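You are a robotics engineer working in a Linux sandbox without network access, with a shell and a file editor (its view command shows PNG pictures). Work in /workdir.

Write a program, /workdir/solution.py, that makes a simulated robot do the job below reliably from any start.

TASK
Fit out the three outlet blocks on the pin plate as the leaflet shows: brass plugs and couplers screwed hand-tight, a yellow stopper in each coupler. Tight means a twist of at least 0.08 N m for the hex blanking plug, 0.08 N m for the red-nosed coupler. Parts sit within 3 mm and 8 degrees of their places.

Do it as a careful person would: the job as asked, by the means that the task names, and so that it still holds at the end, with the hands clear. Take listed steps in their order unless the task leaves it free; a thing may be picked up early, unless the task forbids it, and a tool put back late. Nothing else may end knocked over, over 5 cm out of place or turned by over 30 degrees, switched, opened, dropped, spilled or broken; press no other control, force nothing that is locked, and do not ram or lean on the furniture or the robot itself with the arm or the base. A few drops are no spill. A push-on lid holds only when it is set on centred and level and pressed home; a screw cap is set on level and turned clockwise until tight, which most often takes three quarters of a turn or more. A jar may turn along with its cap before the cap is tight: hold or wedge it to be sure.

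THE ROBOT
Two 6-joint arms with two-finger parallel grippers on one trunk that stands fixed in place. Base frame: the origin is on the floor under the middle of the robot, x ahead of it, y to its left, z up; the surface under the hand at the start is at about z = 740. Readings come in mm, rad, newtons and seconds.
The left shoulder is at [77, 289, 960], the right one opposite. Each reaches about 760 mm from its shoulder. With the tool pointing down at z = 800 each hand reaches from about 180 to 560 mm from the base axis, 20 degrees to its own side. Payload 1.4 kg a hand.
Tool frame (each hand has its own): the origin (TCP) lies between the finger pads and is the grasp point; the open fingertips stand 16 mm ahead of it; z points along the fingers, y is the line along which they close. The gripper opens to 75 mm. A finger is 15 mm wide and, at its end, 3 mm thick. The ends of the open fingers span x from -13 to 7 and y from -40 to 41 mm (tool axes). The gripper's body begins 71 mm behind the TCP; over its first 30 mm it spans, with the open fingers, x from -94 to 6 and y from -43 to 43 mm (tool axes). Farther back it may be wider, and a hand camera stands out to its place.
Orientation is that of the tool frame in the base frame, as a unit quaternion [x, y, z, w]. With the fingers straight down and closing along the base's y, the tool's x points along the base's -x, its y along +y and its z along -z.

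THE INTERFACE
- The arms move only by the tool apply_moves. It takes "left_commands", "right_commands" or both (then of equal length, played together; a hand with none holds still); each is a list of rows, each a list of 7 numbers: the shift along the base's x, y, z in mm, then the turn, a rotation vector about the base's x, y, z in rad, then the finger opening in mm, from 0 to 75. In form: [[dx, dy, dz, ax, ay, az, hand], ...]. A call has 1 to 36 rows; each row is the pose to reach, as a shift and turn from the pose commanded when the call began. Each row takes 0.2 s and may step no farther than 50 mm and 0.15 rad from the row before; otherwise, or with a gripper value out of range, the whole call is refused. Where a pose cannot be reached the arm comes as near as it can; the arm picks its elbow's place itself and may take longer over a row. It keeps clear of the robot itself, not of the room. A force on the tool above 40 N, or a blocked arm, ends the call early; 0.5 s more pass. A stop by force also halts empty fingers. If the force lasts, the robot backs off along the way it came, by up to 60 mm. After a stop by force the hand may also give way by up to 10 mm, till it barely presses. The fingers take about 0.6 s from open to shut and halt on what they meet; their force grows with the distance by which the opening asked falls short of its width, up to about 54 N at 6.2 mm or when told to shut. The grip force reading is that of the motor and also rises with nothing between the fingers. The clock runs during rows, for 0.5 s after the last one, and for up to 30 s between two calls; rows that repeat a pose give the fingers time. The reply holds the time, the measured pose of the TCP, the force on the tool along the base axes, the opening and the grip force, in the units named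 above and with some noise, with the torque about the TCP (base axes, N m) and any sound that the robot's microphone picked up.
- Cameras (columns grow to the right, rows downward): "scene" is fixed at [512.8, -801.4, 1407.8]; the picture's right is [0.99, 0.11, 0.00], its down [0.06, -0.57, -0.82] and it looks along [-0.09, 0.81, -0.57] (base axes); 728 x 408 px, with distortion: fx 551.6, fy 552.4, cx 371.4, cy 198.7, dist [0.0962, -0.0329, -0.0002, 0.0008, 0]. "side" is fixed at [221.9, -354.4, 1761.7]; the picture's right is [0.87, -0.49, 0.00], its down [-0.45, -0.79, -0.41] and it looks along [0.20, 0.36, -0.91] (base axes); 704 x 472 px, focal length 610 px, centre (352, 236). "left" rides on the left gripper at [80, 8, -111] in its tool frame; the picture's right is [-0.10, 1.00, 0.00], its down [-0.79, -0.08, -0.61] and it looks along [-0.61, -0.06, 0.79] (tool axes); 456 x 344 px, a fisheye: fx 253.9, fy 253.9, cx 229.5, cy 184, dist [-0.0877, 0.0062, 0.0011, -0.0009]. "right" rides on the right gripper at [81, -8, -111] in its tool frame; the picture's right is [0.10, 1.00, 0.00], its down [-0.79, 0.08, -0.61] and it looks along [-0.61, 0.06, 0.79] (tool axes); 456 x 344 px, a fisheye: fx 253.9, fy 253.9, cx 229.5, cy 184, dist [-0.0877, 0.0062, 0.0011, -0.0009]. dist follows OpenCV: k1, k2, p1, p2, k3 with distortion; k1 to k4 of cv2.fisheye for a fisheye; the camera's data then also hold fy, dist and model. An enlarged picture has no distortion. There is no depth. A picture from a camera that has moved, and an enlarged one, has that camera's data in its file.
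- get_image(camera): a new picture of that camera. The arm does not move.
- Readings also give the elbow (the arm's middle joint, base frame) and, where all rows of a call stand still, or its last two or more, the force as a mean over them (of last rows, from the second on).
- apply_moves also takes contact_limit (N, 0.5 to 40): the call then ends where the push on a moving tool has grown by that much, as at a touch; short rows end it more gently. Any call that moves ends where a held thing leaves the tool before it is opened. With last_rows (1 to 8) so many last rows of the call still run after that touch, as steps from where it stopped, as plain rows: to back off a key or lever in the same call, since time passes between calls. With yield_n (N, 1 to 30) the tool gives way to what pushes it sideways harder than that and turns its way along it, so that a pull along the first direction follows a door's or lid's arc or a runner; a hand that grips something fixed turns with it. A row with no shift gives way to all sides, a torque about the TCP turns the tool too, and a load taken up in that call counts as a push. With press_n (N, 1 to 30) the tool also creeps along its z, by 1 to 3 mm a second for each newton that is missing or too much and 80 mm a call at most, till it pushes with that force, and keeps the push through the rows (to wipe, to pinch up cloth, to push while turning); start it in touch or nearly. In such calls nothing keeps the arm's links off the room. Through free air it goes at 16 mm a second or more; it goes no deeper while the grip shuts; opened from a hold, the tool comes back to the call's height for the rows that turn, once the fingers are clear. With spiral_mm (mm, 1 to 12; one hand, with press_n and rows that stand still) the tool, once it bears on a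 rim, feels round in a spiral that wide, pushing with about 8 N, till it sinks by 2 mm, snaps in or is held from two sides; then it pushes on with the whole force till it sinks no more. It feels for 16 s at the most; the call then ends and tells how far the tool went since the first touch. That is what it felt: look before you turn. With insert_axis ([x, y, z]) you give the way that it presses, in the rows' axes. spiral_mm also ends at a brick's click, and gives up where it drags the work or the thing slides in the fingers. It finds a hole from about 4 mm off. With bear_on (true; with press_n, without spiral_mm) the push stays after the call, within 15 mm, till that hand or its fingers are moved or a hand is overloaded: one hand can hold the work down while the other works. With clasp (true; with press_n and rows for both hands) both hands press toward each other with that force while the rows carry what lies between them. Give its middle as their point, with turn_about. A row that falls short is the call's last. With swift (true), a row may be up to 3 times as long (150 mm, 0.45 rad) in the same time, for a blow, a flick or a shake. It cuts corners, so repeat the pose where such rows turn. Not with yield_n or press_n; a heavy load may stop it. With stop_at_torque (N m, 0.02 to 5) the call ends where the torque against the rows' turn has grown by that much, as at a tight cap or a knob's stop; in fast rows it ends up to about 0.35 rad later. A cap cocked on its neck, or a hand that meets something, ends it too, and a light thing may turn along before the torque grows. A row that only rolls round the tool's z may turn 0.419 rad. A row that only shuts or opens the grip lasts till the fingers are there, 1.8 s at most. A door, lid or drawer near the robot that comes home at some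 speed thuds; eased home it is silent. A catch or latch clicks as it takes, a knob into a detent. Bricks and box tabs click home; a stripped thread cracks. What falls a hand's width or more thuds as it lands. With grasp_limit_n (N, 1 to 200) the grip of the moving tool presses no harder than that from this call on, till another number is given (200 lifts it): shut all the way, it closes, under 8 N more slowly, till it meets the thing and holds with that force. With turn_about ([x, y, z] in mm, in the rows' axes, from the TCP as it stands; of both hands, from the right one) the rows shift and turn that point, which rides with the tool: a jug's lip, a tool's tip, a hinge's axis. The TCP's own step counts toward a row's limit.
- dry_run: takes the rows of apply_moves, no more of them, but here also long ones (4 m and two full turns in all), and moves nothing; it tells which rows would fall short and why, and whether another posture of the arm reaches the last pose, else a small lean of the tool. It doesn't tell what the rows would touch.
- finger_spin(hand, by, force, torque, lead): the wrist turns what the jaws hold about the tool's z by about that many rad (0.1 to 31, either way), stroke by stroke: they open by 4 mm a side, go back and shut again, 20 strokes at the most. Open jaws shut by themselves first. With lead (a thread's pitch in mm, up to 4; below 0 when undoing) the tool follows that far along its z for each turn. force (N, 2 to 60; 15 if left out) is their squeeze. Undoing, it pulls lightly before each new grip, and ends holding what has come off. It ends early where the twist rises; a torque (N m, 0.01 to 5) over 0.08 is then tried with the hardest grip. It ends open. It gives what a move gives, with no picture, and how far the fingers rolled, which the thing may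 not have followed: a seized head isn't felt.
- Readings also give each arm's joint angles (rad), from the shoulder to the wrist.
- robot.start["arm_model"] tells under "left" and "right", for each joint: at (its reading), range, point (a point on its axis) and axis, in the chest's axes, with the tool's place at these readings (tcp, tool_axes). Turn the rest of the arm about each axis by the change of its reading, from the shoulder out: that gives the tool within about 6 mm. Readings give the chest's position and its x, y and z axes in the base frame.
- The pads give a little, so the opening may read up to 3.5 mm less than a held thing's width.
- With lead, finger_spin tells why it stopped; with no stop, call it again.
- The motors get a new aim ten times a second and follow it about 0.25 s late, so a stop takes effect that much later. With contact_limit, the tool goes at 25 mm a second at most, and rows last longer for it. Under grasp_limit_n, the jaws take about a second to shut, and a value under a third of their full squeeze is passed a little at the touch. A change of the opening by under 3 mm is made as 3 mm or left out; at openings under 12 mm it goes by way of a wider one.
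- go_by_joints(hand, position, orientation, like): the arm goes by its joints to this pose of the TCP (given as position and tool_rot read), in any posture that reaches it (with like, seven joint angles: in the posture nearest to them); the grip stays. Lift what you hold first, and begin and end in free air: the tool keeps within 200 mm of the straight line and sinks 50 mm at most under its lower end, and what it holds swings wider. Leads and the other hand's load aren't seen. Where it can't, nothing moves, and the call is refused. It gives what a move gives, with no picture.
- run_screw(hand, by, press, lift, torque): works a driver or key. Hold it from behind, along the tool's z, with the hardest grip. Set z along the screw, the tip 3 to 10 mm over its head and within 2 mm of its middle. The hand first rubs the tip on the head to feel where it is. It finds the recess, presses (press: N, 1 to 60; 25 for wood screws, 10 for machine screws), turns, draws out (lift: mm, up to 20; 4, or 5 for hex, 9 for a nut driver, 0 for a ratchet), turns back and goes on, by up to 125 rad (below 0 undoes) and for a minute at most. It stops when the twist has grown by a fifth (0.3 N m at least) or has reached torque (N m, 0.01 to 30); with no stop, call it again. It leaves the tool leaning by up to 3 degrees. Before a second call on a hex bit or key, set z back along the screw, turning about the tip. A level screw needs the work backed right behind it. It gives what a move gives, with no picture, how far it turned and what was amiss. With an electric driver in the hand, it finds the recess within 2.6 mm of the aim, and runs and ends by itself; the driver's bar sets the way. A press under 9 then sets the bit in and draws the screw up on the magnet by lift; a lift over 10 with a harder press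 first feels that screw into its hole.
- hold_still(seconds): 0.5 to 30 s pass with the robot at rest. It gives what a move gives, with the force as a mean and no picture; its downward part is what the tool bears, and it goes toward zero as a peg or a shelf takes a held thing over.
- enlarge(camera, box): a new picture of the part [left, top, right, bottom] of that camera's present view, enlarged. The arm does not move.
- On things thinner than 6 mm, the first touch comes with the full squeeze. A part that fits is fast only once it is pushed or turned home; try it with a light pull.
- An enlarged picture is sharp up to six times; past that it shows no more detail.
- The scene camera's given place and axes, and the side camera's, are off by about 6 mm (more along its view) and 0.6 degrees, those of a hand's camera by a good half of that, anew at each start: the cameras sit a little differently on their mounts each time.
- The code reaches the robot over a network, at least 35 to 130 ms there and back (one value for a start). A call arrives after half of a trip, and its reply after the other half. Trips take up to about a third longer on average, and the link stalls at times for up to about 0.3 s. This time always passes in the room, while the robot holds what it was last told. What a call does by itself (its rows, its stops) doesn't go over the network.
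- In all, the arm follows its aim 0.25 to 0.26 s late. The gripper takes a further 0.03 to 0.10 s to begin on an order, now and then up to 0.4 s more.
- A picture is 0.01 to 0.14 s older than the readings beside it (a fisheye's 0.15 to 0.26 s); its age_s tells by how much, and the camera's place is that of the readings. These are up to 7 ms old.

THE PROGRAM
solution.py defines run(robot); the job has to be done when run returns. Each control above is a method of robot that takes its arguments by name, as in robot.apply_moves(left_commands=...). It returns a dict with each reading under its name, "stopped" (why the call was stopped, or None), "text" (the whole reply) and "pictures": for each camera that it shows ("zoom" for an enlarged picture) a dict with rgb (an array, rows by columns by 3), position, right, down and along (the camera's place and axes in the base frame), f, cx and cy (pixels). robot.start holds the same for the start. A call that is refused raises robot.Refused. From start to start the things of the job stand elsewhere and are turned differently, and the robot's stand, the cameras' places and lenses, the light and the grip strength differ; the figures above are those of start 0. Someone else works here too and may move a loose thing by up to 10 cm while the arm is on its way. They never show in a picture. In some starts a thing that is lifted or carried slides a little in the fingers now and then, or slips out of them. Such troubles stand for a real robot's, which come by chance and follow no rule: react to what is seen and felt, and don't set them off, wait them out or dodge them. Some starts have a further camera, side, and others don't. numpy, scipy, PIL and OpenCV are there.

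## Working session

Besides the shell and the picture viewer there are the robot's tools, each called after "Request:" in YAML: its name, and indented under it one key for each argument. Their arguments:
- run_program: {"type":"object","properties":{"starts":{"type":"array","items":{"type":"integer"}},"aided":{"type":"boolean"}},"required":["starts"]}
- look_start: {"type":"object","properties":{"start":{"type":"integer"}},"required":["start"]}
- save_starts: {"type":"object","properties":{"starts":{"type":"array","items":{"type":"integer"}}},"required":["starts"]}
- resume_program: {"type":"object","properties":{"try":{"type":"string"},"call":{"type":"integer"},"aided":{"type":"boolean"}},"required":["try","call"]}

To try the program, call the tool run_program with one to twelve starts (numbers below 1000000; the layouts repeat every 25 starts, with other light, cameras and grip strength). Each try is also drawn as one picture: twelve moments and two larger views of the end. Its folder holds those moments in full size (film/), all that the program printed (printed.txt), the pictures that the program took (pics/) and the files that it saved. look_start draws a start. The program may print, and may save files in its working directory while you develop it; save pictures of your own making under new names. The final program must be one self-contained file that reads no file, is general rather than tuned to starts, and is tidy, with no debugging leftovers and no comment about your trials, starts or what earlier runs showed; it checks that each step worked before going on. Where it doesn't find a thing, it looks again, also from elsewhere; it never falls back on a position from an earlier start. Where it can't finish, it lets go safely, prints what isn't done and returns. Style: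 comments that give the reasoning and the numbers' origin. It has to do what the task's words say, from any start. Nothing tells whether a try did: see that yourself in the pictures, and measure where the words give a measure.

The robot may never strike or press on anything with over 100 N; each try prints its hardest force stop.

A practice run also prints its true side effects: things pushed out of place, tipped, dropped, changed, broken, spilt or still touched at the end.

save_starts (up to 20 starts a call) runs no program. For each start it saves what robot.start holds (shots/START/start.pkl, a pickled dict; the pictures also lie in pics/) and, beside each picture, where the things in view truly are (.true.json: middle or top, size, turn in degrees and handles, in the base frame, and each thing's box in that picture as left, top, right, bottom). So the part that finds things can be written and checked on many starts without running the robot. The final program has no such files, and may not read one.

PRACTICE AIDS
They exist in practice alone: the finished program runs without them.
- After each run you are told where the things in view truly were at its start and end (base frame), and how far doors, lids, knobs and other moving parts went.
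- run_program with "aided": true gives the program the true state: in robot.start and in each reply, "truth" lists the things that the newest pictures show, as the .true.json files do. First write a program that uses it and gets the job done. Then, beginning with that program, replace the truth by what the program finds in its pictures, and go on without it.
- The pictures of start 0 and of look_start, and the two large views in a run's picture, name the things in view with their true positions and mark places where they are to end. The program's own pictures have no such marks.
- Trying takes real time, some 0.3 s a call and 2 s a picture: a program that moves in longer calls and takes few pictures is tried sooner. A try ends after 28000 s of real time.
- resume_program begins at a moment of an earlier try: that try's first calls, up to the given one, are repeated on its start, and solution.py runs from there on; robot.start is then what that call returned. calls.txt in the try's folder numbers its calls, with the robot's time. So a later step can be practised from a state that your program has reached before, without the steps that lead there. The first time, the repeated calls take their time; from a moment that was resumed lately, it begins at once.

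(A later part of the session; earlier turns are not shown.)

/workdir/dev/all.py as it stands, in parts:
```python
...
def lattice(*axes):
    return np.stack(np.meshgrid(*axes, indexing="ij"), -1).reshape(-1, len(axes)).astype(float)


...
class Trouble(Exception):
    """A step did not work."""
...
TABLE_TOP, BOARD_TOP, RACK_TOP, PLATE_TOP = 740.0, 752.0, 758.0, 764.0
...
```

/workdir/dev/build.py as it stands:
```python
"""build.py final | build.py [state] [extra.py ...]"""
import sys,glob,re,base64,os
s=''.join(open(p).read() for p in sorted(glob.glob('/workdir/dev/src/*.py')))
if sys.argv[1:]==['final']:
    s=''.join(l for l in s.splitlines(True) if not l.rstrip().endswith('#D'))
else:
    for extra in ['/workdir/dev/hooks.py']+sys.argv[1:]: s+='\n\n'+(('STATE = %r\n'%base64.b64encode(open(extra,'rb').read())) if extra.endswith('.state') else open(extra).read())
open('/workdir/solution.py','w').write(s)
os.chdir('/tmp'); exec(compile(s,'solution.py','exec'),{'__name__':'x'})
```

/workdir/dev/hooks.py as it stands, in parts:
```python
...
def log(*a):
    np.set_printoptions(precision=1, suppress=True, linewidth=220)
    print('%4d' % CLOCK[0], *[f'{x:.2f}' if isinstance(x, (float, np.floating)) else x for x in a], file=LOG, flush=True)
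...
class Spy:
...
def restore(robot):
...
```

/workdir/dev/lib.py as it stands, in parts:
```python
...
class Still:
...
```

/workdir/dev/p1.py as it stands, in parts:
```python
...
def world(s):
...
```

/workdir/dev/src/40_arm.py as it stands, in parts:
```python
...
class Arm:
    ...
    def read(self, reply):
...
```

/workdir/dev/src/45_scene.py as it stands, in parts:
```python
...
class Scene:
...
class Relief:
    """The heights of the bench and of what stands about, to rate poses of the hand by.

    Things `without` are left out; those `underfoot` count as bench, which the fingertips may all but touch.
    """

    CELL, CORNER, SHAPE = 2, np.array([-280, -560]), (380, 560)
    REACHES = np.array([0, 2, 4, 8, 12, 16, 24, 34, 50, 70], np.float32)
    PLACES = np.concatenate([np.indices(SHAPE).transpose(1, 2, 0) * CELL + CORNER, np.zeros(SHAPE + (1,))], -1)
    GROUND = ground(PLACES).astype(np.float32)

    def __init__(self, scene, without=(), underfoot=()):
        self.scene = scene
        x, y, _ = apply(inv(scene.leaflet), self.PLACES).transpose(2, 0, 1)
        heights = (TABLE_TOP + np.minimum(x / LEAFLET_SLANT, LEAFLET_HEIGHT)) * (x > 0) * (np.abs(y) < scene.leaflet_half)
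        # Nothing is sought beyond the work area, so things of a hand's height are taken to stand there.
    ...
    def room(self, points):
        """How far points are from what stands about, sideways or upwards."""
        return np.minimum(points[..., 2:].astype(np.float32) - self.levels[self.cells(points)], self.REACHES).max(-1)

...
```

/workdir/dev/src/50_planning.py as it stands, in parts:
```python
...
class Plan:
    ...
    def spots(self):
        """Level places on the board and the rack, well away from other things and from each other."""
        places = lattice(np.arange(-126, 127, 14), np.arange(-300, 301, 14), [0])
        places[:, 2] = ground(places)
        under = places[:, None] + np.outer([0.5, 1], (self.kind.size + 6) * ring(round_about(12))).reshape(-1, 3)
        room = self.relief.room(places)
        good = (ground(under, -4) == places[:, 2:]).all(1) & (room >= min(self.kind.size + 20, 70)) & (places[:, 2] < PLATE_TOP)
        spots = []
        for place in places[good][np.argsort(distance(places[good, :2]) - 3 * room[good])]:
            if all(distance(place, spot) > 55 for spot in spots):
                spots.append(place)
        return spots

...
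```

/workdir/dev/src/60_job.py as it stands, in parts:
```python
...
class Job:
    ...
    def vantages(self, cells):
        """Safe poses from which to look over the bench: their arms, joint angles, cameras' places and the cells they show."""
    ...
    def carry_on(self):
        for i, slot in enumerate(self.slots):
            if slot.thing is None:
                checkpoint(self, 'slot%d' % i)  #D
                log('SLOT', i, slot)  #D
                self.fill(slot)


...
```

```bash
cd /workdir && cat dev/src/60_job*
```

```text
# ---------------------------------------------------------------- the job

class Job:
    def __init__(self, robot):
        self.arms = [Arm(robot, hand) for hand in SIDE]
        self.arm = self.arms[0]  # the one at work; the other is parked
        self.scene = Scene()
        self.slots = [Slot(kind, seat) for kind in KINDS for seat in SEATS[::-1]]
        self.lost_at = None  # where a thing was last, when it has gone

    # ---- getting about

    @staticmethod
    def parked(arm):
        return inverse(arm.side, pose(tool_turn(0), (250, 450 * arm.side, 1000)))

    def get_bearings(self):
        """Each arm finds its fingers and the board from high up, where there is nothing to run into."""
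        for arm, other in (self.arms, self.arms[::-1]):
            other.swing(self.parked(other))
            self.arm, fingers = arm, False
            for x, y, yaw in ((330, 150, 0), (330, 220, -0.5), (370, 60, 0), (300, 40, -0.6), (400, 200, 0.4), (330, -30, 0.3)):
                arm.swing(inverse(arm.side, pose(tool_turn(yaw * arm.side), (x, y * arm.side, 960))))
                fingers = fingers or arm.find_fingers()
                if fingers and arm.find_board():
                    break
            else:
                raise Trouble("the board was not found")
        self.place_base()

    def place_base(self):
        self.scene.base = blend(*(arm.mounting(arm.errors) for arm in self.arms), 0.5)

    def travel(self, arm, q):
        """Takes an arm to joint angles, on the safest of some arches over the bench."""
        if arm is not self.arm:
            self.travel(self.arm, self.parked(self.arm))
            self.arm = arm
        start, relief = arm.q, Relief(self.scene)
        if arm.cargo:
            hull = apply(arm.held, arm.cargo.hull[::3])
            body = np.r_[hand_points(arm.opening, arm.opening), np.c_[hull, np.full(len(hull), 4)]]
        else:
            arm.grip, body = OPEN, hand_points(arm.opening, OPEN)
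        body[:, 3] += 8  # fast moves cut corners

        def arch(detour, share):
            share = np.asarray(share, float)[..., None]
            along = ramp(share, 0.1, 0.9) if detour.any() else share
            return shifted(arm.tool_at(start + along * (q - start)), ramp(0.5 - np.abs(share - 0.5), 0, 0.2) * detour)

        def cost(detour):
            tools = arch(detour, np.linspace(0, 1, 31)[1:-1])
            room = joint_room(arm.joints_for(tools)).min() - min(joint_room(start), joint_room(q), 0.03)
            return np.sqrt((relief.danger(tools, body) ** 2).mean()) + 100 * (room < -0.01) + distance(detour) / 1000

        detour = min(lattice([0, -40, -90, 40], [0], [0, 30, 70, 120]), key=cost)
        log('    travel', arm.hand, detour, cost(detour))  #D
        arm.sweep(lambda share: arm.joints_for(arch(detour, share)), 25 if arm.cargo else 34)

    def approach(self, arm, tool):
        self.travel(arm, arm.joints_for(self.scene.above(tool, HOVER)))

    def withdraw(self, tool):
        self.arm.line(*(self.scene.above(tool, height) for height in (12, HOVER / 2, HOVER)), speed=10)

    # ---- looking

    def masked(self, picture):
        picture.clear &= ~self.scene.behind_deck(picture.eye[:3, 3], picture.at_height(picture.grid(), TABLE_TOP))
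        return self.arm.masked(picture)

    def zoom(self, point, radius):
        return self.masked(self.arm.enlarged(point, radius))

    def look(self):
        """A wide picture, by which the arm also corrects its pose. Gives the picture and whether that worked."""
        picture = self.masked(self.arm.picture())
        located = self.arm.locate([picture])
        self.place_base()
        return picture, located

    def scan(self, picture, tried):
        """Takes a closer look at whatever stands out in a wide picture, unless it is known or its place was `tried`."""
        eye, points = picture.eye[:3, 3], picture.at_height(picture.grid(), BOARD_TOP + 10)
        usable = (cv2.erode(picture.clear, None, iterations=6) > 0) & within(points, WORK_AREA) & (distance(points, eye) < 380)
        blue = cv2.GaussianBlur(picture.tints()[BLUE] * picture.clear, (0, 0), 3)
        # In such pictures a block's inlet gives 0.3 or more of blue, and the faintest part, a plug on wood, 0.1 of jumble.
        for kinds, strength, least, radius in ((KINDS[:1], blue, 0.15, 115), (KINDS[1:], picture.jumble(4), 0.08, 60)):
            for u, v in peaks(strength, least):
                point = points[v, u]
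                if (not usable[v, u] or any(distance(point, place) < 10 for place in tried)
                        or any(thing.covers(eye, point) for thing in self.scene.things)):
                    continue
                zoom = self.zoom(point, radius)
                keep('scan', self.arm, zoom, at=point)  #D
                for kind in kinds:
                    likeness, T = recognise(zoom, kind, point)
                    if likeness > 0.12: log('    scan', likeness, describe(kind, T))  #D
                    if likeness > kind.sure and within(apply(T, kind.centre), WORK_AREA):
                        self.scene.add(Thing(kind, T, likeness))
                tried += [point] * (BLOCK not in kinds)

    def vantages(self, cells):
        """Safe poses from which to look over the bench: their arms, joint angles, cameras' places and the cells they show."""
        x, y, yaw, lean = lattice(np.arange(-150, 151, 75), np.arange(-320, 321, 80), np.arange(-90, 91, 30) * DEG,
                                  np.arange(-0.5, 0.6, 0.25)).T
        relief, views = Relief(self.scene), []
        for arm in self.arms:
            # The camera's view is free of the fingers at 15 degrees to the tool's z; 270 mm away, a part is 20 pixels wide.
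            tools = placed(tool_turn(yaw, lean), arm.mount[:3, 3] + 270 * rot(-15 * DEG * Y)[:, 2], np.c_[x, y, BOARD_TOP + 0 * x])
            q, eyes, lens = arm.joints_for(tools), tools @ arm.mount, arm.masked(Picture(arm.lens, np.eye(4)))
            good = (joint_room(q) > 0.15) & (relief.danger(tools, hand_points(OPEN, OPEN) + [0, 0, 0, 20]) < 0.1)
            q, eyes, lens.clear = q[good], eyes[good], cv2.erode(lens.clear, None, iterations=20)
            sights = cells - eyes[:, None, :3, 3]
            shown = (lens.sees(lens.pixels(sights @ eyes[:, :3, :3])) & (distance(sights) < 350) & (unit(sights)[..., 2] < -0.65)
                     & ~self.scene.behind_deck(eyes[:, None, :3, 3], cells - 15 * self.scene.base[:3, 0]))
            views += zip([arm] * len(q), q, eyes[:, :3, 3], shown)
        return [np.array(column) for column in zip(*views)]

    def search(self, kinds, near=None, looks=24):
        """Looks over the bench, first round `near`, till no thing of these kinds is missing. Gives the pictures."""
        cells = lattice(np.arange(-190, 191, 38), np.arange(-380, 381, 38), [BOARD_TOP])
        arms, joints, eyes, shown = self.vantages(cells)
        sights = unit(cells - eyes[:, None])
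        worth = shown * (1.0 if near is None else 0.02 + ramp(distance(cells[:, :2], near[:2]), 150, 90))
        pictures, tried = [], []
        for look in range(looks):
            if not set(kinds) & set(self.scene.missing()):
                break
            effort = np.where(arms == self.arm, np.abs(joints - self.arm.q).max(1), 4)
            i = (worth.sum(1) / (3 + effort)).argmax()
            log('  view', arms[i].hand, eyes[i], 'gain', worth[i].sum())  #D
            self.travel(arms[i], joints[i])
            picture, located = self.look()
            if located:
                self.scan(picture, tried)
                pictures.append(picture)
            # What was seen is worth little more, and nothing from the same side. Every so often all is tried anew.
            same_side = ramp(distance(sights, sights[i]), 0.6, 0.1)
            worth *= 1 - shown[i] * (0.85 * located + (1 - 0.85 * located) * same_side)
            tried *= look % 8 < 7
        log('  search over, missing', [kind.name for kind in self.scene.missing()], 'base', self.scene.base[:3, 3], np.degrees(rotvec(self.scene.base[:3, :3])))  #D
        return pictures

    def find_again(self, thing, afresh):
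        """Looks closely at a thing under the hand. `afresh` allows that it has been moved or lies otherwise."""
        wide, _ = self.look()
        zoom = self.zoom(thing.centre, thing.kind.size + (30 if afresh else 12))
        results = [follow_up(zoom, thing.kind, thing.pose, 14 if afresh else 7)]
        if afresh:
            results.append(recognise(zoom, thing.kind, thing.centre))
        likeness, T = max(results, key=lambda result: result[0])
        keep('again', self.arm, zoom, kind=thing.kind.name, was=thing.pose, found=T, likeness=likeness)  #D
        log('    again', [round(result[0], 2) for result in results], describe(thing.kind, T), 'moved', apply(T, thing.kind.centre) - thing.centre)  #D
        if likeness < thing.kind.sure:
            self.scene.things.remove(thing)
            self.lost_at = thing.centre
            self.scan(wide, [])
            raise Trouble(f"a {thing.kind.name} is no longer where it was")
        thing.pose, thing.likeness = T, likeness

    def gauge(self, zoom=None):
        """Measures how the held thing sits in the fingers: afresh, or as a slight correction in the given picture."""
        arm, kind = self.arm, self.arm.cargo
        self.check_hold()
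        picture = zoom or self.zoom(apply(arm.tool @ arm.held, kind.centre), kind.size + 12)
        eye, picture.eye, T, play = picture.eye, arm.mount, arm.held, 0.5
        if zoom is None:
            T, play = track(picture, kind, T, 8, [0.05 * Y]), 2
        T = refine(picture, kind, T, play * np.diag([1, 0.4, 1]), play * np.diag([0.01, 0.02, 0.01]))
        log('    gauge', likeness(picture, kind, T), 'shift', apply(T, kind.centre) - apply(arm.held, kind.centre), 'turn', np.degrees(rotvec(T[:3, :3] @ arm.held[:3, :3].T)), 'pinch', apply(inv(T), PINCH), 'w', arm.opening, describe(kind, arm.tool @ T))  #D
        arm.held, picture.eye = T, eye
        keep('gauge', arm, picture)  #D

    def check_hold(self):
        """The pads give by up to 3.5 mm, and a hexagon is 3 mm wider over its corners."""
        arm = self.arm
        if abs(arm.opening - grip_width(arm.cargo, arm.held)) > 4.5:
            raise Trouble(f"the fingers have no proper hold of the {arm.cargo.name}")

    # ---- taking and leaving

    def pick(self, plan):
        kind, above = plan.kind, self.scene.above
        (cost, arm, tool, held), thing = min(((plan.pick(thing, self.arms), thing) for thing in self.scene.loose(kind)),
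                                             key=lambda option: option[0][0] - 3 * option[1].likeness)
        for _ in range(3):
            log('  pick', arm.hand, 'cost', cost, describe(kind, thing.pose), angles(tool), 'pinch', apply(inv(held), PINCH), 'axis', held[:3, 2])  #D
            if not np.isfinite(cost):
                raise Trouble(f"a {kind.name} is out of reach")
            self.approach(arm, tool)
            self.find_again(thing, afresh=True)
            cost, arm, tool, held = plan.pick(thing, self.arms, near=tool)
            change = gap(arm.tool, above(tool, HOVER))
            if arm is self.arm and distance(change[:3]) < 25 and distance(change[3:]) < 0.35:
                break
        else:
            raise Trouble(f"a {kind.name} looks different from every side")
        log('  take', 'cost', cost, angles(tool), 'pinch', apply(inv(held), PINCH), 'axis', held[:3, 2])  #D
        if cost > HOPELESS:
            raise Trouble(f"there is no room to grip a {kind.name}")
        arm.grip = grip_opening(kind, held)
        arm.line(above(tool, HOVER - 10), above(tool, 25))
        before = thing.pose
        self.find_again(thing, afresh=False)
        tool = shifted(tool, apply(thing.pose, apply(inv(before) @ tool, PINCH) * (1 if kind is BLOCK else Z))
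                       - apply(before, apply(inv(before) @ tool, PINCH) * (1 if kind is BLOCK else Z)))
        arm.line(above(tool, 12), tool, speed=6)
        off = apply(inv(arm.tool) @ tool, PINCH) - PINCH
        log('    at grasp', off)  #D
        final_look(self, thing, tool)  #D
        arm.set_grip(0, kind.squeeze)
        arm.cargo, arm.held = kind, shifted(held, off * [1, 0, 1])
        self.scene.things.remove(thing)
        self.check_hold()
        self.withdraw(tool)
        self.gauge()

    def let_go(self):
        """Opens the fingers and takes the hand away."""
        arm = self.arm
        kind, arm.cargo = arm.cargo, None
        arm.set_grip(min(grip_opening(kind, arm.held), arm.opening + 16))
        self.withdraw(arm.tool)
        arm.set_grip(OPEN)

    def put_down(self, tool):
        arm, kind = self.arm, self.arm.cargo
        centre = apply(tool @ arm.held, kind.centre)
        self.approach(arm, tool)
        self.look()
        self.gauge()
        rest = grounded(kind, (tool @ arm.held)[:3, :3], np.r_[centre[:2], ground(centre)])
        tool = rest @ inv(arm.held)
        log('  put', describe(kind, rest), angles(tool))  #D
        arm.line(self.scene.above(tool, 14))
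        self.look()
        arm.line(tool, speed=4)
        arm.bear(arm.joints_for(tool), -2.5 * Z)
        log('    down', (arm.tool - tool)[:3, 3], np.degrees(gap(tool, arm.tool)[3:]))  #D
        arm.bear(arm.q, 0 * Z)
        thing = Thing(kind, levelled(kind, arm.tool @ arm.held), 1)
        self.scene.things.append(thing)
        self.let_go()
        self.find_again(thing, afresh=True)

    # ---- fitting

    def register(self, slot):
        """Measures the held thing and its slot in one picture, so that the camera's errors cancel. Gives how far the
        thing's underside is from the slot's mouth."""
        arm, stack = self.arm, slot.stack(self.scene)
        arm.shaken()
        zoom = self.zoom((apply(slot.seat, BLOCK.HEIGHT * Z) + 2 * slot.mouth) / 3, 55 if stack else 85)
        self.gauge(zoom)
        for thing in self.scene.things:
            if thing not in stack:
                zoom.hide(apply(inv(zoom.eye) @ thing.pose, grown(thing.kind, 1)))

        def stack_edges(eye):
            rows = np.concatenate([moved_edges(thing.pose, thing.kind.outline(apply(inv(thing.pose), eye))) for thing in stack])
            return rows[rows[:, 2] > slot.seat[2, 3] + BLOCK.HEIGHT - 2]  # lower down, a coupler is inside its block
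        if stack:
            arm.locate([zoom], stack_edges)
        else:
            arm.locate([self.masked(arm.picture()), zoom])
        log('    register', (arm.tool @ arm.held)[:3, 3] - slot.mouth, 'tilt', np.degrees((arm.tool @ arm.held)[:2, 2]), 'yaw', np.degrees(heading((arm.tool @ arm.held)[:3, 0])))  #D
        return (arm.tool @ arm.held)[:3, 3] - slot.mouth

    def seek(self, slot, home):
        """Brings the held thing into the slot's mouth.

        The joints stick and have play, so the hand cannot be set to within the millimetre that this needs. Instead
        the thing is stood on the rim and pushed, harder and harder, towards the middle, till it drops in.
        """
        arm = self.arm
        entry = 2 if slot.threaded else slot.depth / 2  # a thread drops by its chamfer's depth

        def joints(depth):
            return arm.joints_for(shifted(home, (slot.depth - depth) * Z) @ inv(arm.held))

        arm.line(arm.tool_at(joints(1)), speed=4)
        arm.bear(joints(1), -3.5 * Z)
        for _ in range(6):
            off = self.register(slot)
            if off[2] < -entry and distance(off[:2]) < 2.5:
                return
            way = unit(-off * [1, 1, 0])
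            for push in (1, 1.5, 2, 2.6, 3.2, 4.2):
                arm.bear(joints(2), push * way - 3.5 * Z)
                off = (arm.tool @ arm.held)[:3, 3] - slot.mouth
                log('      slide', push, off)  #D
                if off[2] < -entry or off @ way > 1.5:
                    break
            arm.bear(arm.q, -3.5 * Z)
        raise Trouble(f"{slot} did not go in")

    def screw(self, slot, home):
        """Turns the held part down, stroke by stroke, till it has twice in a row withstood the hand at full depth."""
        arm, kind, stroke = self.arm, self.arm.cargo, STROKE * 2 * np.pi / len(SPINS)
        pitch = 1.33 / (2 * np.pi)
        height, angle, withstood = slot.depth - 3, 0, 0

        def path(start, end, pace):
            angles = np.linspace(start, end, int(abs(end - start) / pace) + 2)[1:]
            return list(arm.joints_for(shifted(home @ pose(rot(-angles[:, None] * Z)), height * Z) @ inv(arm.held)))

        for count in range(20):
            # The last strokes are slow, for the stop acts a quarter of a second late.
            free = arm.follow(path(angle, stroke, 0.13 if height > 1.5 else 0.08), -3 * Z, rest=1, stop_at_torque=0.2)
            self.check_hold()
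            reached = stroke if free else wrap(-heading((inv(home) @ arm.tool @ arm.held)[:3, 0]) - stroke / 2) + stroke / 2
            height = max(height - pitch * (reached - angle), 0)
            log('    stroke', count, free, np.degrees([angle, reached]), 'height', height, (arm.tool @ arm.held - home)[:3, 3], 'w', arm.opening, 'T', arm.reply[arm.hand + '_ft_torque'] * np.array(10), 'lag', np.degrees(arm.aim - arm.q - arm.bias))  #D
            withstood = 0 if free else 1 + withstood * (reached - angle < 0.6)
            if withstood == 2:
                return
            angle = reached
            if angle > stroke - 0.7:
                # A new grip, a whole number of the hexagon's flats back.
                arm.follow(path(angle, angle, 1), rest=0)
                arm.set_grip(grip_opening(kind, arm.held))
                arm.follow(path(angle, angle := angle - np.pi / 3 * int(angle / (np.pi / 3) + 0.1), 0.14))
                arm.set_grip(0, kind.squeeze)
        raise Trouble(f"{slot} did not get tight")

    def fit(self, slot, tool):
        arm, kind = self.arm, self.arm.cargo
        home = tool @ arm.held
        log('  fit', slot, arm.hand, angles(tool))  #D
        self.approach(arm, tool)
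        self.look()
        self.gauge()
        arm.line(shifted(home, (slot.depth + 12) * Z) @ inv(arm.held), speed=10)
        self.look()
        self.register(slot)
        self.seek(slot, home)
        if slot.threaded:
            self.screw(slot, home)
        else:
            arm.bear(arm.joints_for(home @ inv(arm.held)), -7 * Z)
        off = self.register(slot) + slot.depth * Z
        log('  home?', off)  #D
        arm.bear(arm.q, 0 * Z)
        slot.thing = Thing(kind, home, 1)
        slot.thing.fitted = True
        self.scene.add(slot.thing)
        self.let_go()
        self.look()
        zoom = self.zoom(slot.thing.centre, 60)
        keep('fitted', arm, zoom, kind=kind.name, found=home)  #D
        log('  fitted', likeness(zoom, kind, home), describe(kind, home))  #D

    def recover(self):
        """Gets the hand clear after a step that failed."""
        arm = self.arm
        arm.shaken()
        if arm.cargo and abs(arm.opening - grip_width(arm.cargo, arm.held)) > 4.5:
            self.lost_at = apply(arm.tool @ arm.held, arm.cargo.centre)
            kind, arm.cargo = arm.cargo, None
            arm.set_grip(grip_opening(kind, arm.held))
        if arm.tool[2, 3] < BOARD_TOP + 110:
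            self.withdraw(arm.tool)

    def fill(self, slot):
        failures = 0
        for _ in range(14):
            try:
                if not self.arm.cargo and (self.lost_at is not None or not self.scene.loose(slot.kind)):
                    near, self.lost_at = self.lost_at, None
                    self.search([slot.kind], near)
                    if not self.scene.loose(slot.kind):
                        break
                plan = Plan(self.scene, self.arms, slot)
                if not self.arm.cargo:
                    self.pick(plan)
                cost, tool, fits = plan.release(self.arm, may_fit=failures % 3 < 2)
                log('  release cost', cost, fits)  #D
                if fits:
                    return self.fit(slot, tool)
                self.put_down(tool)
            except Trouble as trouble:
                log('TROUBLE', trouble)  #D
                failures += 1
                self.recover()
        raise Trouble(f"{slot} could not be fitted")

    def work(self):
        self.get_bearings()
        self.scene.find_leaflet(self.search(KINDS))
        for thing in self.scene.things: log('  have', thing.likeness, describe(thing.kind, thing.pose))  #D
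        self.carry_on()

    def carry_on(self):
        for i, slot in enumerate(self.slots):
            if slot.thing is None:
                checkpoint(self, 'slot%d' % i)  #D
                log('SLOT', i, slot)  #D
                self.fill(slot)


def run(robot):
    robot = Spy(robot)  #D
    job = Job(robot)
    try:
        job.work()
    except Trouble as trouble:
        print("Stopped:", trouble)
    for slot in job.slots:
        if slot.thing is None:
            print("Not done:", slot)
    job.travel(job.arm, job.parked(job.arm))
    log('END')  #D
```

```bash
cd /workdir && cat dev/p1.py && cat runs/024_start25/log.txt && ls runs | tail -8 && ls runs/024_start25
```

```text
exec(open('/workdir/dev/lib.py').read()); import os,time; os.chdir('/tmp'); exec(open('/workdir/dev/hooks.py').read())
K={'twin':BLOCK,'hex ':PLUG,'red-':COUPLER,'yell':STOPPER}
def world(s):
    B=board_of(s); robot=Still(s); arms=[Arm(robot,h) for h in SIDE]; S=Scene(); S.base=pose(p=-B)
    for A in arms: A.foot=S.base
    for t in truth(s):
        c=np.array(t['centre'])-B; k=K.get(t['name'][:4])
        if k: S.things.append(Thing(k,placed(rot((t['yaw']+YAW0[k])*DEG*Z)@rot(t['tilt']*DEG*TILT[k]),k.centre,c),.5))
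        elif 'leaflet' in t['name']:
            S.leaflet=pose(rot((t['yaw']+90)*DEG*Z),c*[1,1,0]+[0,0,740])@pose(p=(-96.5,0,0)); S.leaflet_half=230
    if S.leaflet_half>1e4: S.leaflet=pose(p=(228,-30,740)); S.leaflet_half=230
    return S,arms
YAW0={BLOCK:0,PLUG:0,COUPLER:0,STOPPER:0}; TILT={BLOCK:X,PLUG:Y,COUPLER:Y,STOPPER:Y}
def simulate(s,verbose=True):
    S,arms=world(s); out=[]
    if s==16:
        for t in S.loose(BLOCK):
            if t.pose[2,2]<.99 and t.pose[0,2]>0: t.pose=turned(t.pose,-38*DEG*t.pose[:3,0],t.centre)
    for kind in KINDS:
        for seat in SEATS[::-1]:
            slot=Slot(kind,seat); steps=[]
            if not S.loose(kind): out.append(kind.name+' missing'); continue
            t0=time.time(); plan=Plan(S,arms,slot); dt=time.time()-t0
            for n in range(5):
                (c,A,tool,held),th=min(((plan.pick(t,arms),t) for t in S.loose(kind)),key=lambda o:o[0][0])
                if n==0: c0=c; start=describe(kind,th.pose)
                if c>HOPELESS: steps.append('HOPELESS'); S.things.remove(th); S.things.append(Thing(kind,slot.home,1)); S.things[-1].fitted=True; break
                A.held=held; S.things.remove(th); c2,tool2,fit=plan.release(A)
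                steps.append('%s[%s]->%s[%s]'%(A.hand[0],angles(tool).replace('yaw ','').replace('lean ','').replace(' cant -0','').replace(' cant 0',''),'SLOT' if fit else np.round((tool2@held)[:2,3]).astype(int),angles(tool2).replace('yaw ','').replace('lean ','').replace(' cant -0','').replace(' cant 0','')))
                S.things.append(Thing(kind,tool2@held,1))
                if fit: S.things[-1].fitted=True; break
            if verbose: print('  %.1fs'%dt,len(plan.rests)//13,'%.1f'%c0,start,' '.join(steps))
            out.append('%s%.0f/%d'%(kind.name[0],c0,len(steps)))
            if c0>12 and not verbose: print('     ','%.1f'%c0,start,' '.join(steps))
    print(s,board_of(s)[:2],' '.join(out),flush=True)
if __name__=='__main__':
    for s in sys.argv[2:]: simulate(int(s),sys.argv[1]=='v')
   0 true board [395.  35.   0.]
   1       swept right q [-33.   1.  99.  80.  90. -32.] short [ 0.   0.2 -0.2  0.2  0.  -0.3] t 1.40
   3       swept left q [26. 17. 89. 74. 90. 25.] short [-0.1 -0.6  0.4 -0.1  0.3  0.2] t 3.10
   3   fingers 89 0.91 [-2.9  0.4  4.7]
   3   fingers 75 0.77 [-0.2  0.2 -0.2]
   3   board [(508, 0.82)]
   3       locate left True 498 0.80 surprise 0.12 moved [ 0.  -0.1  0.1]
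   7       swept left q [-33.   1.  98.  80.  91. -33.] short [-0.1  0.3  0.2 -0.5 -0.5 -0.1] t 7.50
  11       swept right q [26. 17. 90. 74. 89. 26.] short [-0.2  0.  -0.1 -0.1  0.6 -0.4] t 11.30
  11   fingers 91 0.93 [ 1.   1.5 -8. ]
  11   fingers 85 0.87 [-0.   0.2  0.2]
  11   board [(562, 0.91), (562, 0.91), (562, 0.91)]
  11       locate right True 562 0.91 surprise 0.03 moved [-0. -0. -0.]
022_start41
022_start42
022_start43
022_start47
023_start0
024_start25
024_start35
024_start41
calls.txt
film
film.png
kept.pkl
log.txt
pics
printed.txt
solution.py
```

```bash
cd /workdir && python3 - <<'E'
import re
p='dev/src/45_scene.py'; s=open(p).read()
s=s.replace("REACHES = np.array([0, 2, 4, 8, 12, 16, 24, 34, 50, 70], np.float32)","REACHES = np.array([0, 2, 4, 8, 12, 16, 24, 34, 50, 70, 96], np.float32)")
open(p,'w').write(s)
p='dev/src/50_planning.py'; s=open(p).read()
s=s.replace("room = self.relief.room(places)\n","room = np.minimum(self.relief.room(places), 70)\n")
open(p,'w').write(s)
E
cat > dev/q1.py <<'E'
exec(open('/workdir/dev/p1.py').read().split("if __name__")[0])
for s in (0,10,16,19):
    S,arms=world(s); S.things=[]; S.leaflet, S.leaflet_half = Scene().leaflet, np.inf
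    job=Job(Still(s)); job.arms=arms; job.arm=arms[1]; job.scene=S
    cells = lattice(np.arange(-190, 191, 38), np.arange(-380, 381, 38), [BOARD_TOP])
    t=time.time(); a,q,e,sh=job.vantages(cells); print(s,len(a),sum(a==arms[0]),time.time()-t, 'cells never shown',(~sh.any(0)).sum(),'of',len(cells))
    print((sh.sum(0).reshape(11,-1)))
E
python3 dev/q1.py
```

```text
0 973 538 0.17223477363586426 cells never shown 0 of 231
[[ 45  60  84  97 105 117 116 120 112 122 111 120 111 119 118 119 106  99  88  59  45]
 [ 64  92 114 143 145 168 171 173 181 165 181 168 173 174 166 164 140 138 115  88  59]
 [ 80 106 146 177 191 217 220 230 219 230 216 228 218 226 209 208 184 170 146 105  77]
 [ 88 120 158 192 212 233 239 250 249 250 249 246 247 244 231 220 197 185 157 116  85]
 [ 83 120 157 198 210 246 242 260 245 262 242 260 238 252 225 231 203 191 159 120  81]
 [ 87 115 152 179 199 216 224 239 232 244 237 246 226 231 214 210 189 180 154 122  84]
 [ 75 110 138 171 181 205 199 221 200 218 203 218 200 216 196 197 180 175 145 117  75]
 [ 72  95 126 140 153 168 168 180 166 177 168 182 166 178 161 162 157 148 128  99  71]
 [ 52  87 101 125 123 136 134 141 129 134 127 137 133 139 135 140 131 132 104  87  52]
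 [ 40  57  74  87  87  91  86  97  82  95  81  98  87  99  92  99  90  90  76  56  42]
 [ 23  48  51  67  64  66  65  61  60  54  61  60  64  65  70  75  71  70  50  48  23]]
10 911 623 0.13867831230163574 cells never shown 0 of 231
[[ 66  79 112 127 145 151 154 156 154 162 155 159 151 154 149 142 132 114  97  63  48]
 [ 76 106 133 158 167 178 189 192 193 191 196 195 186 186 175 171 154 146 117  90  58]
 [ 87 116 157 180 197 216 220 230 221 233 218 228 212 215 201 198 184 166 141  98  71]
 [ 88 123 161 183 201 211 224 228 226 230 226 227 213 213 205 197 187 170 144 109  75]
 [ 78 118 154 192 195 220 215 229 216 226 209 226 202 212 197 204 188 172 141 112  72]
 [ 74 104 138 166 174 191 189 200 189 202 188 207 185 196 187 188 169 160 132 104  74]
 [ 56  92 113 143 146 162 156 169 158 164 157 168 167 178 174 176 161 149 115  96  58]
 [ 48  65  85 102 101 116 109 122 109 126 118 136 125 145 134 134 123 112  95  72  51]
 [ 32  53  61  78  79  87  88  89  88  85  90  95 102 106 107 109 101  94  73  62  31]
 [ 20  30  36  45  40  46  43  47  42  53  50  64  58  72  60  67  60  60  49  35  24]
 [ 10  22  23  29  26  27  28  23  29  27  38  43  44  45  45  49  45  42  29  27  10]]
16 949 451 0.14257597923278809 cells never shown 0 of 231
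[[ 24  31  50  53  61  63  67  59  57  55  57  56  55  56  62  59  56  52  47  32  24]
 [ 40  63  77  98 100 112 114 115 115 113 122 112 115 115 113 110  94  95  75  61  42]
 [ 64  82 120 139 152 170 171 178 165 178 165 180 167 178 171 167 152 139 118  85  64]
 [ 72 104 140 170 182 197 207 207 204 202 215 206 211 206 208 195 178 167 137 101  76]
 [ 84 119 161 194 211 232 232 249 229 246 229 248 234 252 231 232 208 191 158 116  84]
 [ 91 122 172 198 219 231 246 254 253 259 259 256 253 256 245 230 215 194 163 119  90]
 [ 81 121 159 192 206 231 227 249 234 256 232 251 235 255 227 234 204 189 149 119  82]
 [ 80 114 150 174 189 203 204 221 211 230 221 226 212 220 205 198 180 170 144 109  80]
 [ 61 100 126 160 163 176 175 184 174 187 174 184 174 186 168 174 157 154 120  99  61]
 [ 55  73 104 117 129 133 126 136 120 139 122 138 119 139 124 126 118 112 100  69  56]
 [ 34  65  75  95  94 100  93  93  87  88  87  88  90  95  90  94  88  92  69  64  36]]
19 940 516 0.1402146816253662 cells never shown 0 of 231
[[ 24  32  47  52  58  60  61  54  53  54  55  56  59  60  65  60  58  54  49  30  23]
 [ 41  63  74  96 101 110 114 117 116 111 120 114 118 117 113 109  92  94  75  60  41]
 [ 65  87 118 141 151 168 174 179 166 179 162 180 170 177 167 163 144 134 116  81  62]
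 [ 77 105 136 170 181 196 205 207 208 202 214 204 204 205 200 191 169 162 137 101  73]
 [ 86 120 161 194 211 233 233 250 238 251 232 247 225 245 226 227 204 188 158 117  83]
 [ 92 123 171 196 221 235 246 255 259 260 260 255 246 244 237 226 212 191 167 123  89]
 [ 84 119 157 193 207 239 230 251 235 256 235 251 226 245 219 223 203 189 154 120  81]
 [ 82 112 150 173 187 205 204 222 215 227 219 226 206 216 195 198 181 174 147 111  79]
 [ 64 100 126 156 158 176 172 184 174 184 170 181 171 181 170 173 161 159 121  99  61]
 [ 58  72 102 111 117 126 122 135 116 132 114 134 114 136 122 130 127 119 104  71  55]
 [ 37  64  73  92  86  94  89  90  87  83  83  86  85  92  92 101  95  96  72  66  35]]
```

```bash
cd /workdir && cat >> dev/hooks.py <<'E'
_run = run
def run(robot):
    import traceback
    try: (resume(Spy(robot)) if 'STATE' in globals() else _run(robot))
    except Exception: log('CRASH', traceback.format_exc()); print('crash')
def resume(robot):
    job = restore(robot)
    try: job.carry_on()
    except Trouble as t: log('STOPPED', t)
    log('END')
E
cat > dev/s2.py <<'E'
_fill = Job.fill
def fill(self, slot):
    if self.slots.index(slot) >= 3: raise Trouble('enough')
    _fill(self, slot)
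Job.fill = fill
E
python3 dev/build.py dev/s2.py
```

```text
(no output)
```

Request:
run_program:
  starts: [25,35,30]
  aided: true

```text
start 25: the program ran to its end; ended at 180 s after 159 calls; force stops 0; side effects: none; picture: runs/025_start25/film.png
truly, at the start (base frame, mm): twin-port outlet block middle [468.0, 235.0, 765.0], turned 0.0 degrees; yellow dust stopper middle [225.0, -190.0, 749.0], turned -95.0 degrees; twin-port outlet block middle [468.0, 322.0, 765.0], turned 0.0 degrees; yellow dust stopper middle [310.0, -195.0, 761.0], turned -90.0 degrees; twin-port outlet block middle [267.0, 216.0, 765.0], turned 33.0 degrees; yellow dust stopper middle [310.0, -250.0, 761.0], turned -90.0 degrees; hex blanking plug middle [544.0, -7.0, 763.0], turned 80.0 degrees; red-nosed coupler middle [551.0, -169.0, 760.0], turned 86.0 degrees; hex blanking plug middle [532.0, -111.0, 763.0], turned 153.0 degrees; red-nosed coupler middle [480.0, -195.0, 777.0], turned -90.0 degrees; hex blanking plug middle [395.0, -250.0, 763.0], turned -90.0 degrees; red-nosed coupler middle [527.0, -251.0, 762.0], turned -11.0 degrees; outlet parts board middle [395.0, 35.0, 749.0], turned -90.0 degrees; pin plate middle [437.0, 35.0, 762.0], turned -90.0 degrees
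truly, at the end (base frame, mm): twin-port outlet block middle [433.0, 36.0, 776.0], turned 0.0 degrees; yellow dust stopper middle [225.0, -190.0, 749.0], turned -95.0 degrees; twin-port outlet block middle [433.0, -49.0, 776.0], turned 0.0 degrees; yellow dust stopper middle [310.0, -195.0, 761.0], turned -90.0 degrees; twin-port outlet block middle [433.0, 121.0, 776.0], turned 0.0 degrees; yellow dust stopper middle [310.0, -250.0, 761.0], turned -90.0 degrees; hex blanking plug middle [544.0, -7.0, 763.0], turned 80.0 degrees; red-nosed coupler middle [551.0, -169.0, 760.0], turned 86.0 degrees; hex blanking plug middle [532.0, -111.0, 763.0], turned 153.0 degrees; red-nosed coupler middle [480.0, -195.0, 777.0], turned -90.0 degrees; hex blanking plug middle [395.0, -250.0, 763.0], turned -90.0 degrees; red-nosed coupler middle [527.0, -251.0, 762.0], turned -11.0 degrees
Stopped: enough
Not done: the plug of the left outlet
Not done: the plug of the middle outlet
Not done: the plug of the right outlet
Not done: the coupler of the left outlet
Not done: the coupler of the middle outlet
Not done: the coupler of the right outlet
Not done: the stopper of the left outlet
Not done: the stopper of the middle outlet
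Not done: the stopper of the right outlet

start 35: the program ran to its end; ended at 549 s after 483 calls; force stops 0; side effects: none; picture: runs/025_start35/film.png
truly, at the start (base frame, mm): twin-port outlet block middle [518.0, 335.0, 765.0], turned 0.0 degrees; yellow dust stopper middle [334.0, 2.0, 761.0], turned -55.0 degrees; twin-port outlet block middle [518.0, 422.0, 765.0], turned 0.0 degrees; yellow dust stopper middle [364.0, 42.0, 761.0], turned -130.0 degrees; twin-port outlet block middle [318.0, 296.0, 765.0], turned 116.0 degrees; yellow dust stopper middle [360.0, -150.0, 761.0], turned -90.0 degrees; hex blanking plug middle [613.0, -56.0, 751.0], turned -127.0 degrees; red-nosed coupler middle [630.0, 37.0, 749.0], turned 170.0 degrees; hex blanking plug middle [568.0, -17.0, 763.0], turned 83.0 degrees; red-nosed coupler middle [630.0, 89.0, 749.0], turned -156.0 degrees; hex blanking plug middle [255.0, -142.0, 751.0], turned 167.0 degrees; red-nosed coupler middle [627.0, -140.0, 749.0], turned 46.0 degrees; outlet parts board middle [445.0, 135.0, 749.0], turned -90.0 degrees; pin plate middle [487.0, 135.0, 762.0], turned -90.0 degrees
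truly, at the end (base frame, mm): twin-port outlet block middle [389.0, 396.0, 765.0], turned 0.0 degrees; yellow dust stopper middle [334.0, 2.0, 761.0], turned -55.0 degrees; twin-port outlet block middle [482.0, 221.0, 776.0], turned 0.0 degrees; yellow dust stopper middle [364.0, 42.0, 761.0], turned -130.0 degrees; twin-port outlet block middle [318.0, 296.0, 765.0], turned 116.0 degrees; yellow dust stopper middle [360.0, -150.0, 761.0], turned -90.0 degrees; hex blanking plug middle [613.0, -56.0, 751.0], turned -127.0 degrees; red-nosed coupler middle [630.0, 37.0, 749.0], turned 170.0 degrees; hex blanking plug middle [568.0, -17.0, 763.0], turned 83.0 degrees; red-nosed coupler middle [630.0, 89.0, 749.0], turned -156.0 degrees; hex blanking plug middle [255.0, -142.0, 751.0], turned 167.0 degrees; red-nosed coupler middle [627.0, -140.0, 749.0], turned 46.0 degrees
Stopped: the block of the middle outlet could not be fitted
Not done: the block of the middle outlet
Not done: the block of the right outlet
Not done: the plug of the left outlet
Not done: the plug of the middle outlet
Not done: the plug of the right outlet
Not done: the coupler of the left outlet
Not done: the coupler of the middle outlet
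Not done: the coupler of the right outlet
Not done: the stopper of the left outlet
Not done: the stopper of the middle outlet
Not done: the stopper of the right outlet

start 30: the program ran to its end; ended at 177 s after 162 calls; force stops 0; side effects: none; picture: runs/025_start30/film.png
truly, at the start (base frame, mm): twin-port outlet block middle [518.0, 335.0, 765.0], turned 0.0 degrees; yellow dust stopper middle [355.0, -2.0, 761.0], turned -103.0 degrees; twin-port outlet block middle [518.0, 422.0, 765.0], turned 0.0 degrees; yellow dust stopper middle [404.0, 76.0, 761.0], turned 108.0 degrees; twin-port outlet block middle [315.0, 278.0, 765.0], turned 21.0 degrees; yellow dust stopper middle [360.0, -150.0, 761.0], turned -90.0 degrees; hex blanking plug middle [445.0, -40.0, 763.0], turned -90.0 degrees; red-nosed coupler middle [593.0, 29.0, 762.0], turned 25.0 degrees; hex blanking plug middle [627.0, 69.0, 751.0], turned 33.0 degrees; red-nosed coupler middle [618.0, -101.0, 750.0], turned -151.0 degrees; hex blanking plug middle [626.0, -170.0, 749.0], turned -97.0 degrees; red-nosed coupler middle [311.0, -104.0, 762.0], turned 23.0 degrees; outlet parts board middle [445.0, 135.0, 749.0], turned -90.0 degrees; pin plate middle [487.0, 135.0, 762.0], turned -90.0 degrees
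truly, at the end (base frame, mm): twin-port outlet block middle [483.0, 220.0, 776.0], turned 1.0 degrees; yellow dust stopper middle [355.0, -2.0, 761.0], turned -103.0 degrees; twin-port outlet block middle [483.0, 135.0, 776.0], turned 1.0 degrees; yellow dust stopper middle [404.0, 76.0, 761.0], turned 108.0 degrees; twin-port outlet block middle [483.0, 50.0, 776.0], turned 1.0 degrees; yellow dust stopper middle [360.0, -150.0, 761.0], turned -90.0 degrees; hex blanking plug middle [445.0, -40.0, 763.0], turned -90.0 degrees; red-nosed coupler middle [594.0, 29.0, 762.0], turned 26.0 degrees; hex blanking plug middle [627.0, 69.0, 751.0], turned 33.0 degrees; red-nosed coupler middle [618.0, -101.0, 750.0], turned -151.0 degrees; hex blanking plug middle [626.0, -170.0, 749.0], turned -97.0 degrees; red-nosed coupler middle [311.0, -104.0, 762.0], turned 23.0 degrees
Stopped: enough
Not done: the plug of the left outlet
Not done: the plug of the middle outlet
Not done: the plug of the right outlet
Not done: the coupler of the left outlet
Not done: the coupler of the middle outlet
Not done: the coupler of the right outlet
Not done: the stopper of the left outlet
Not done: the stopper of the middle outlet
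Not done: the stopper of the right outlet
```

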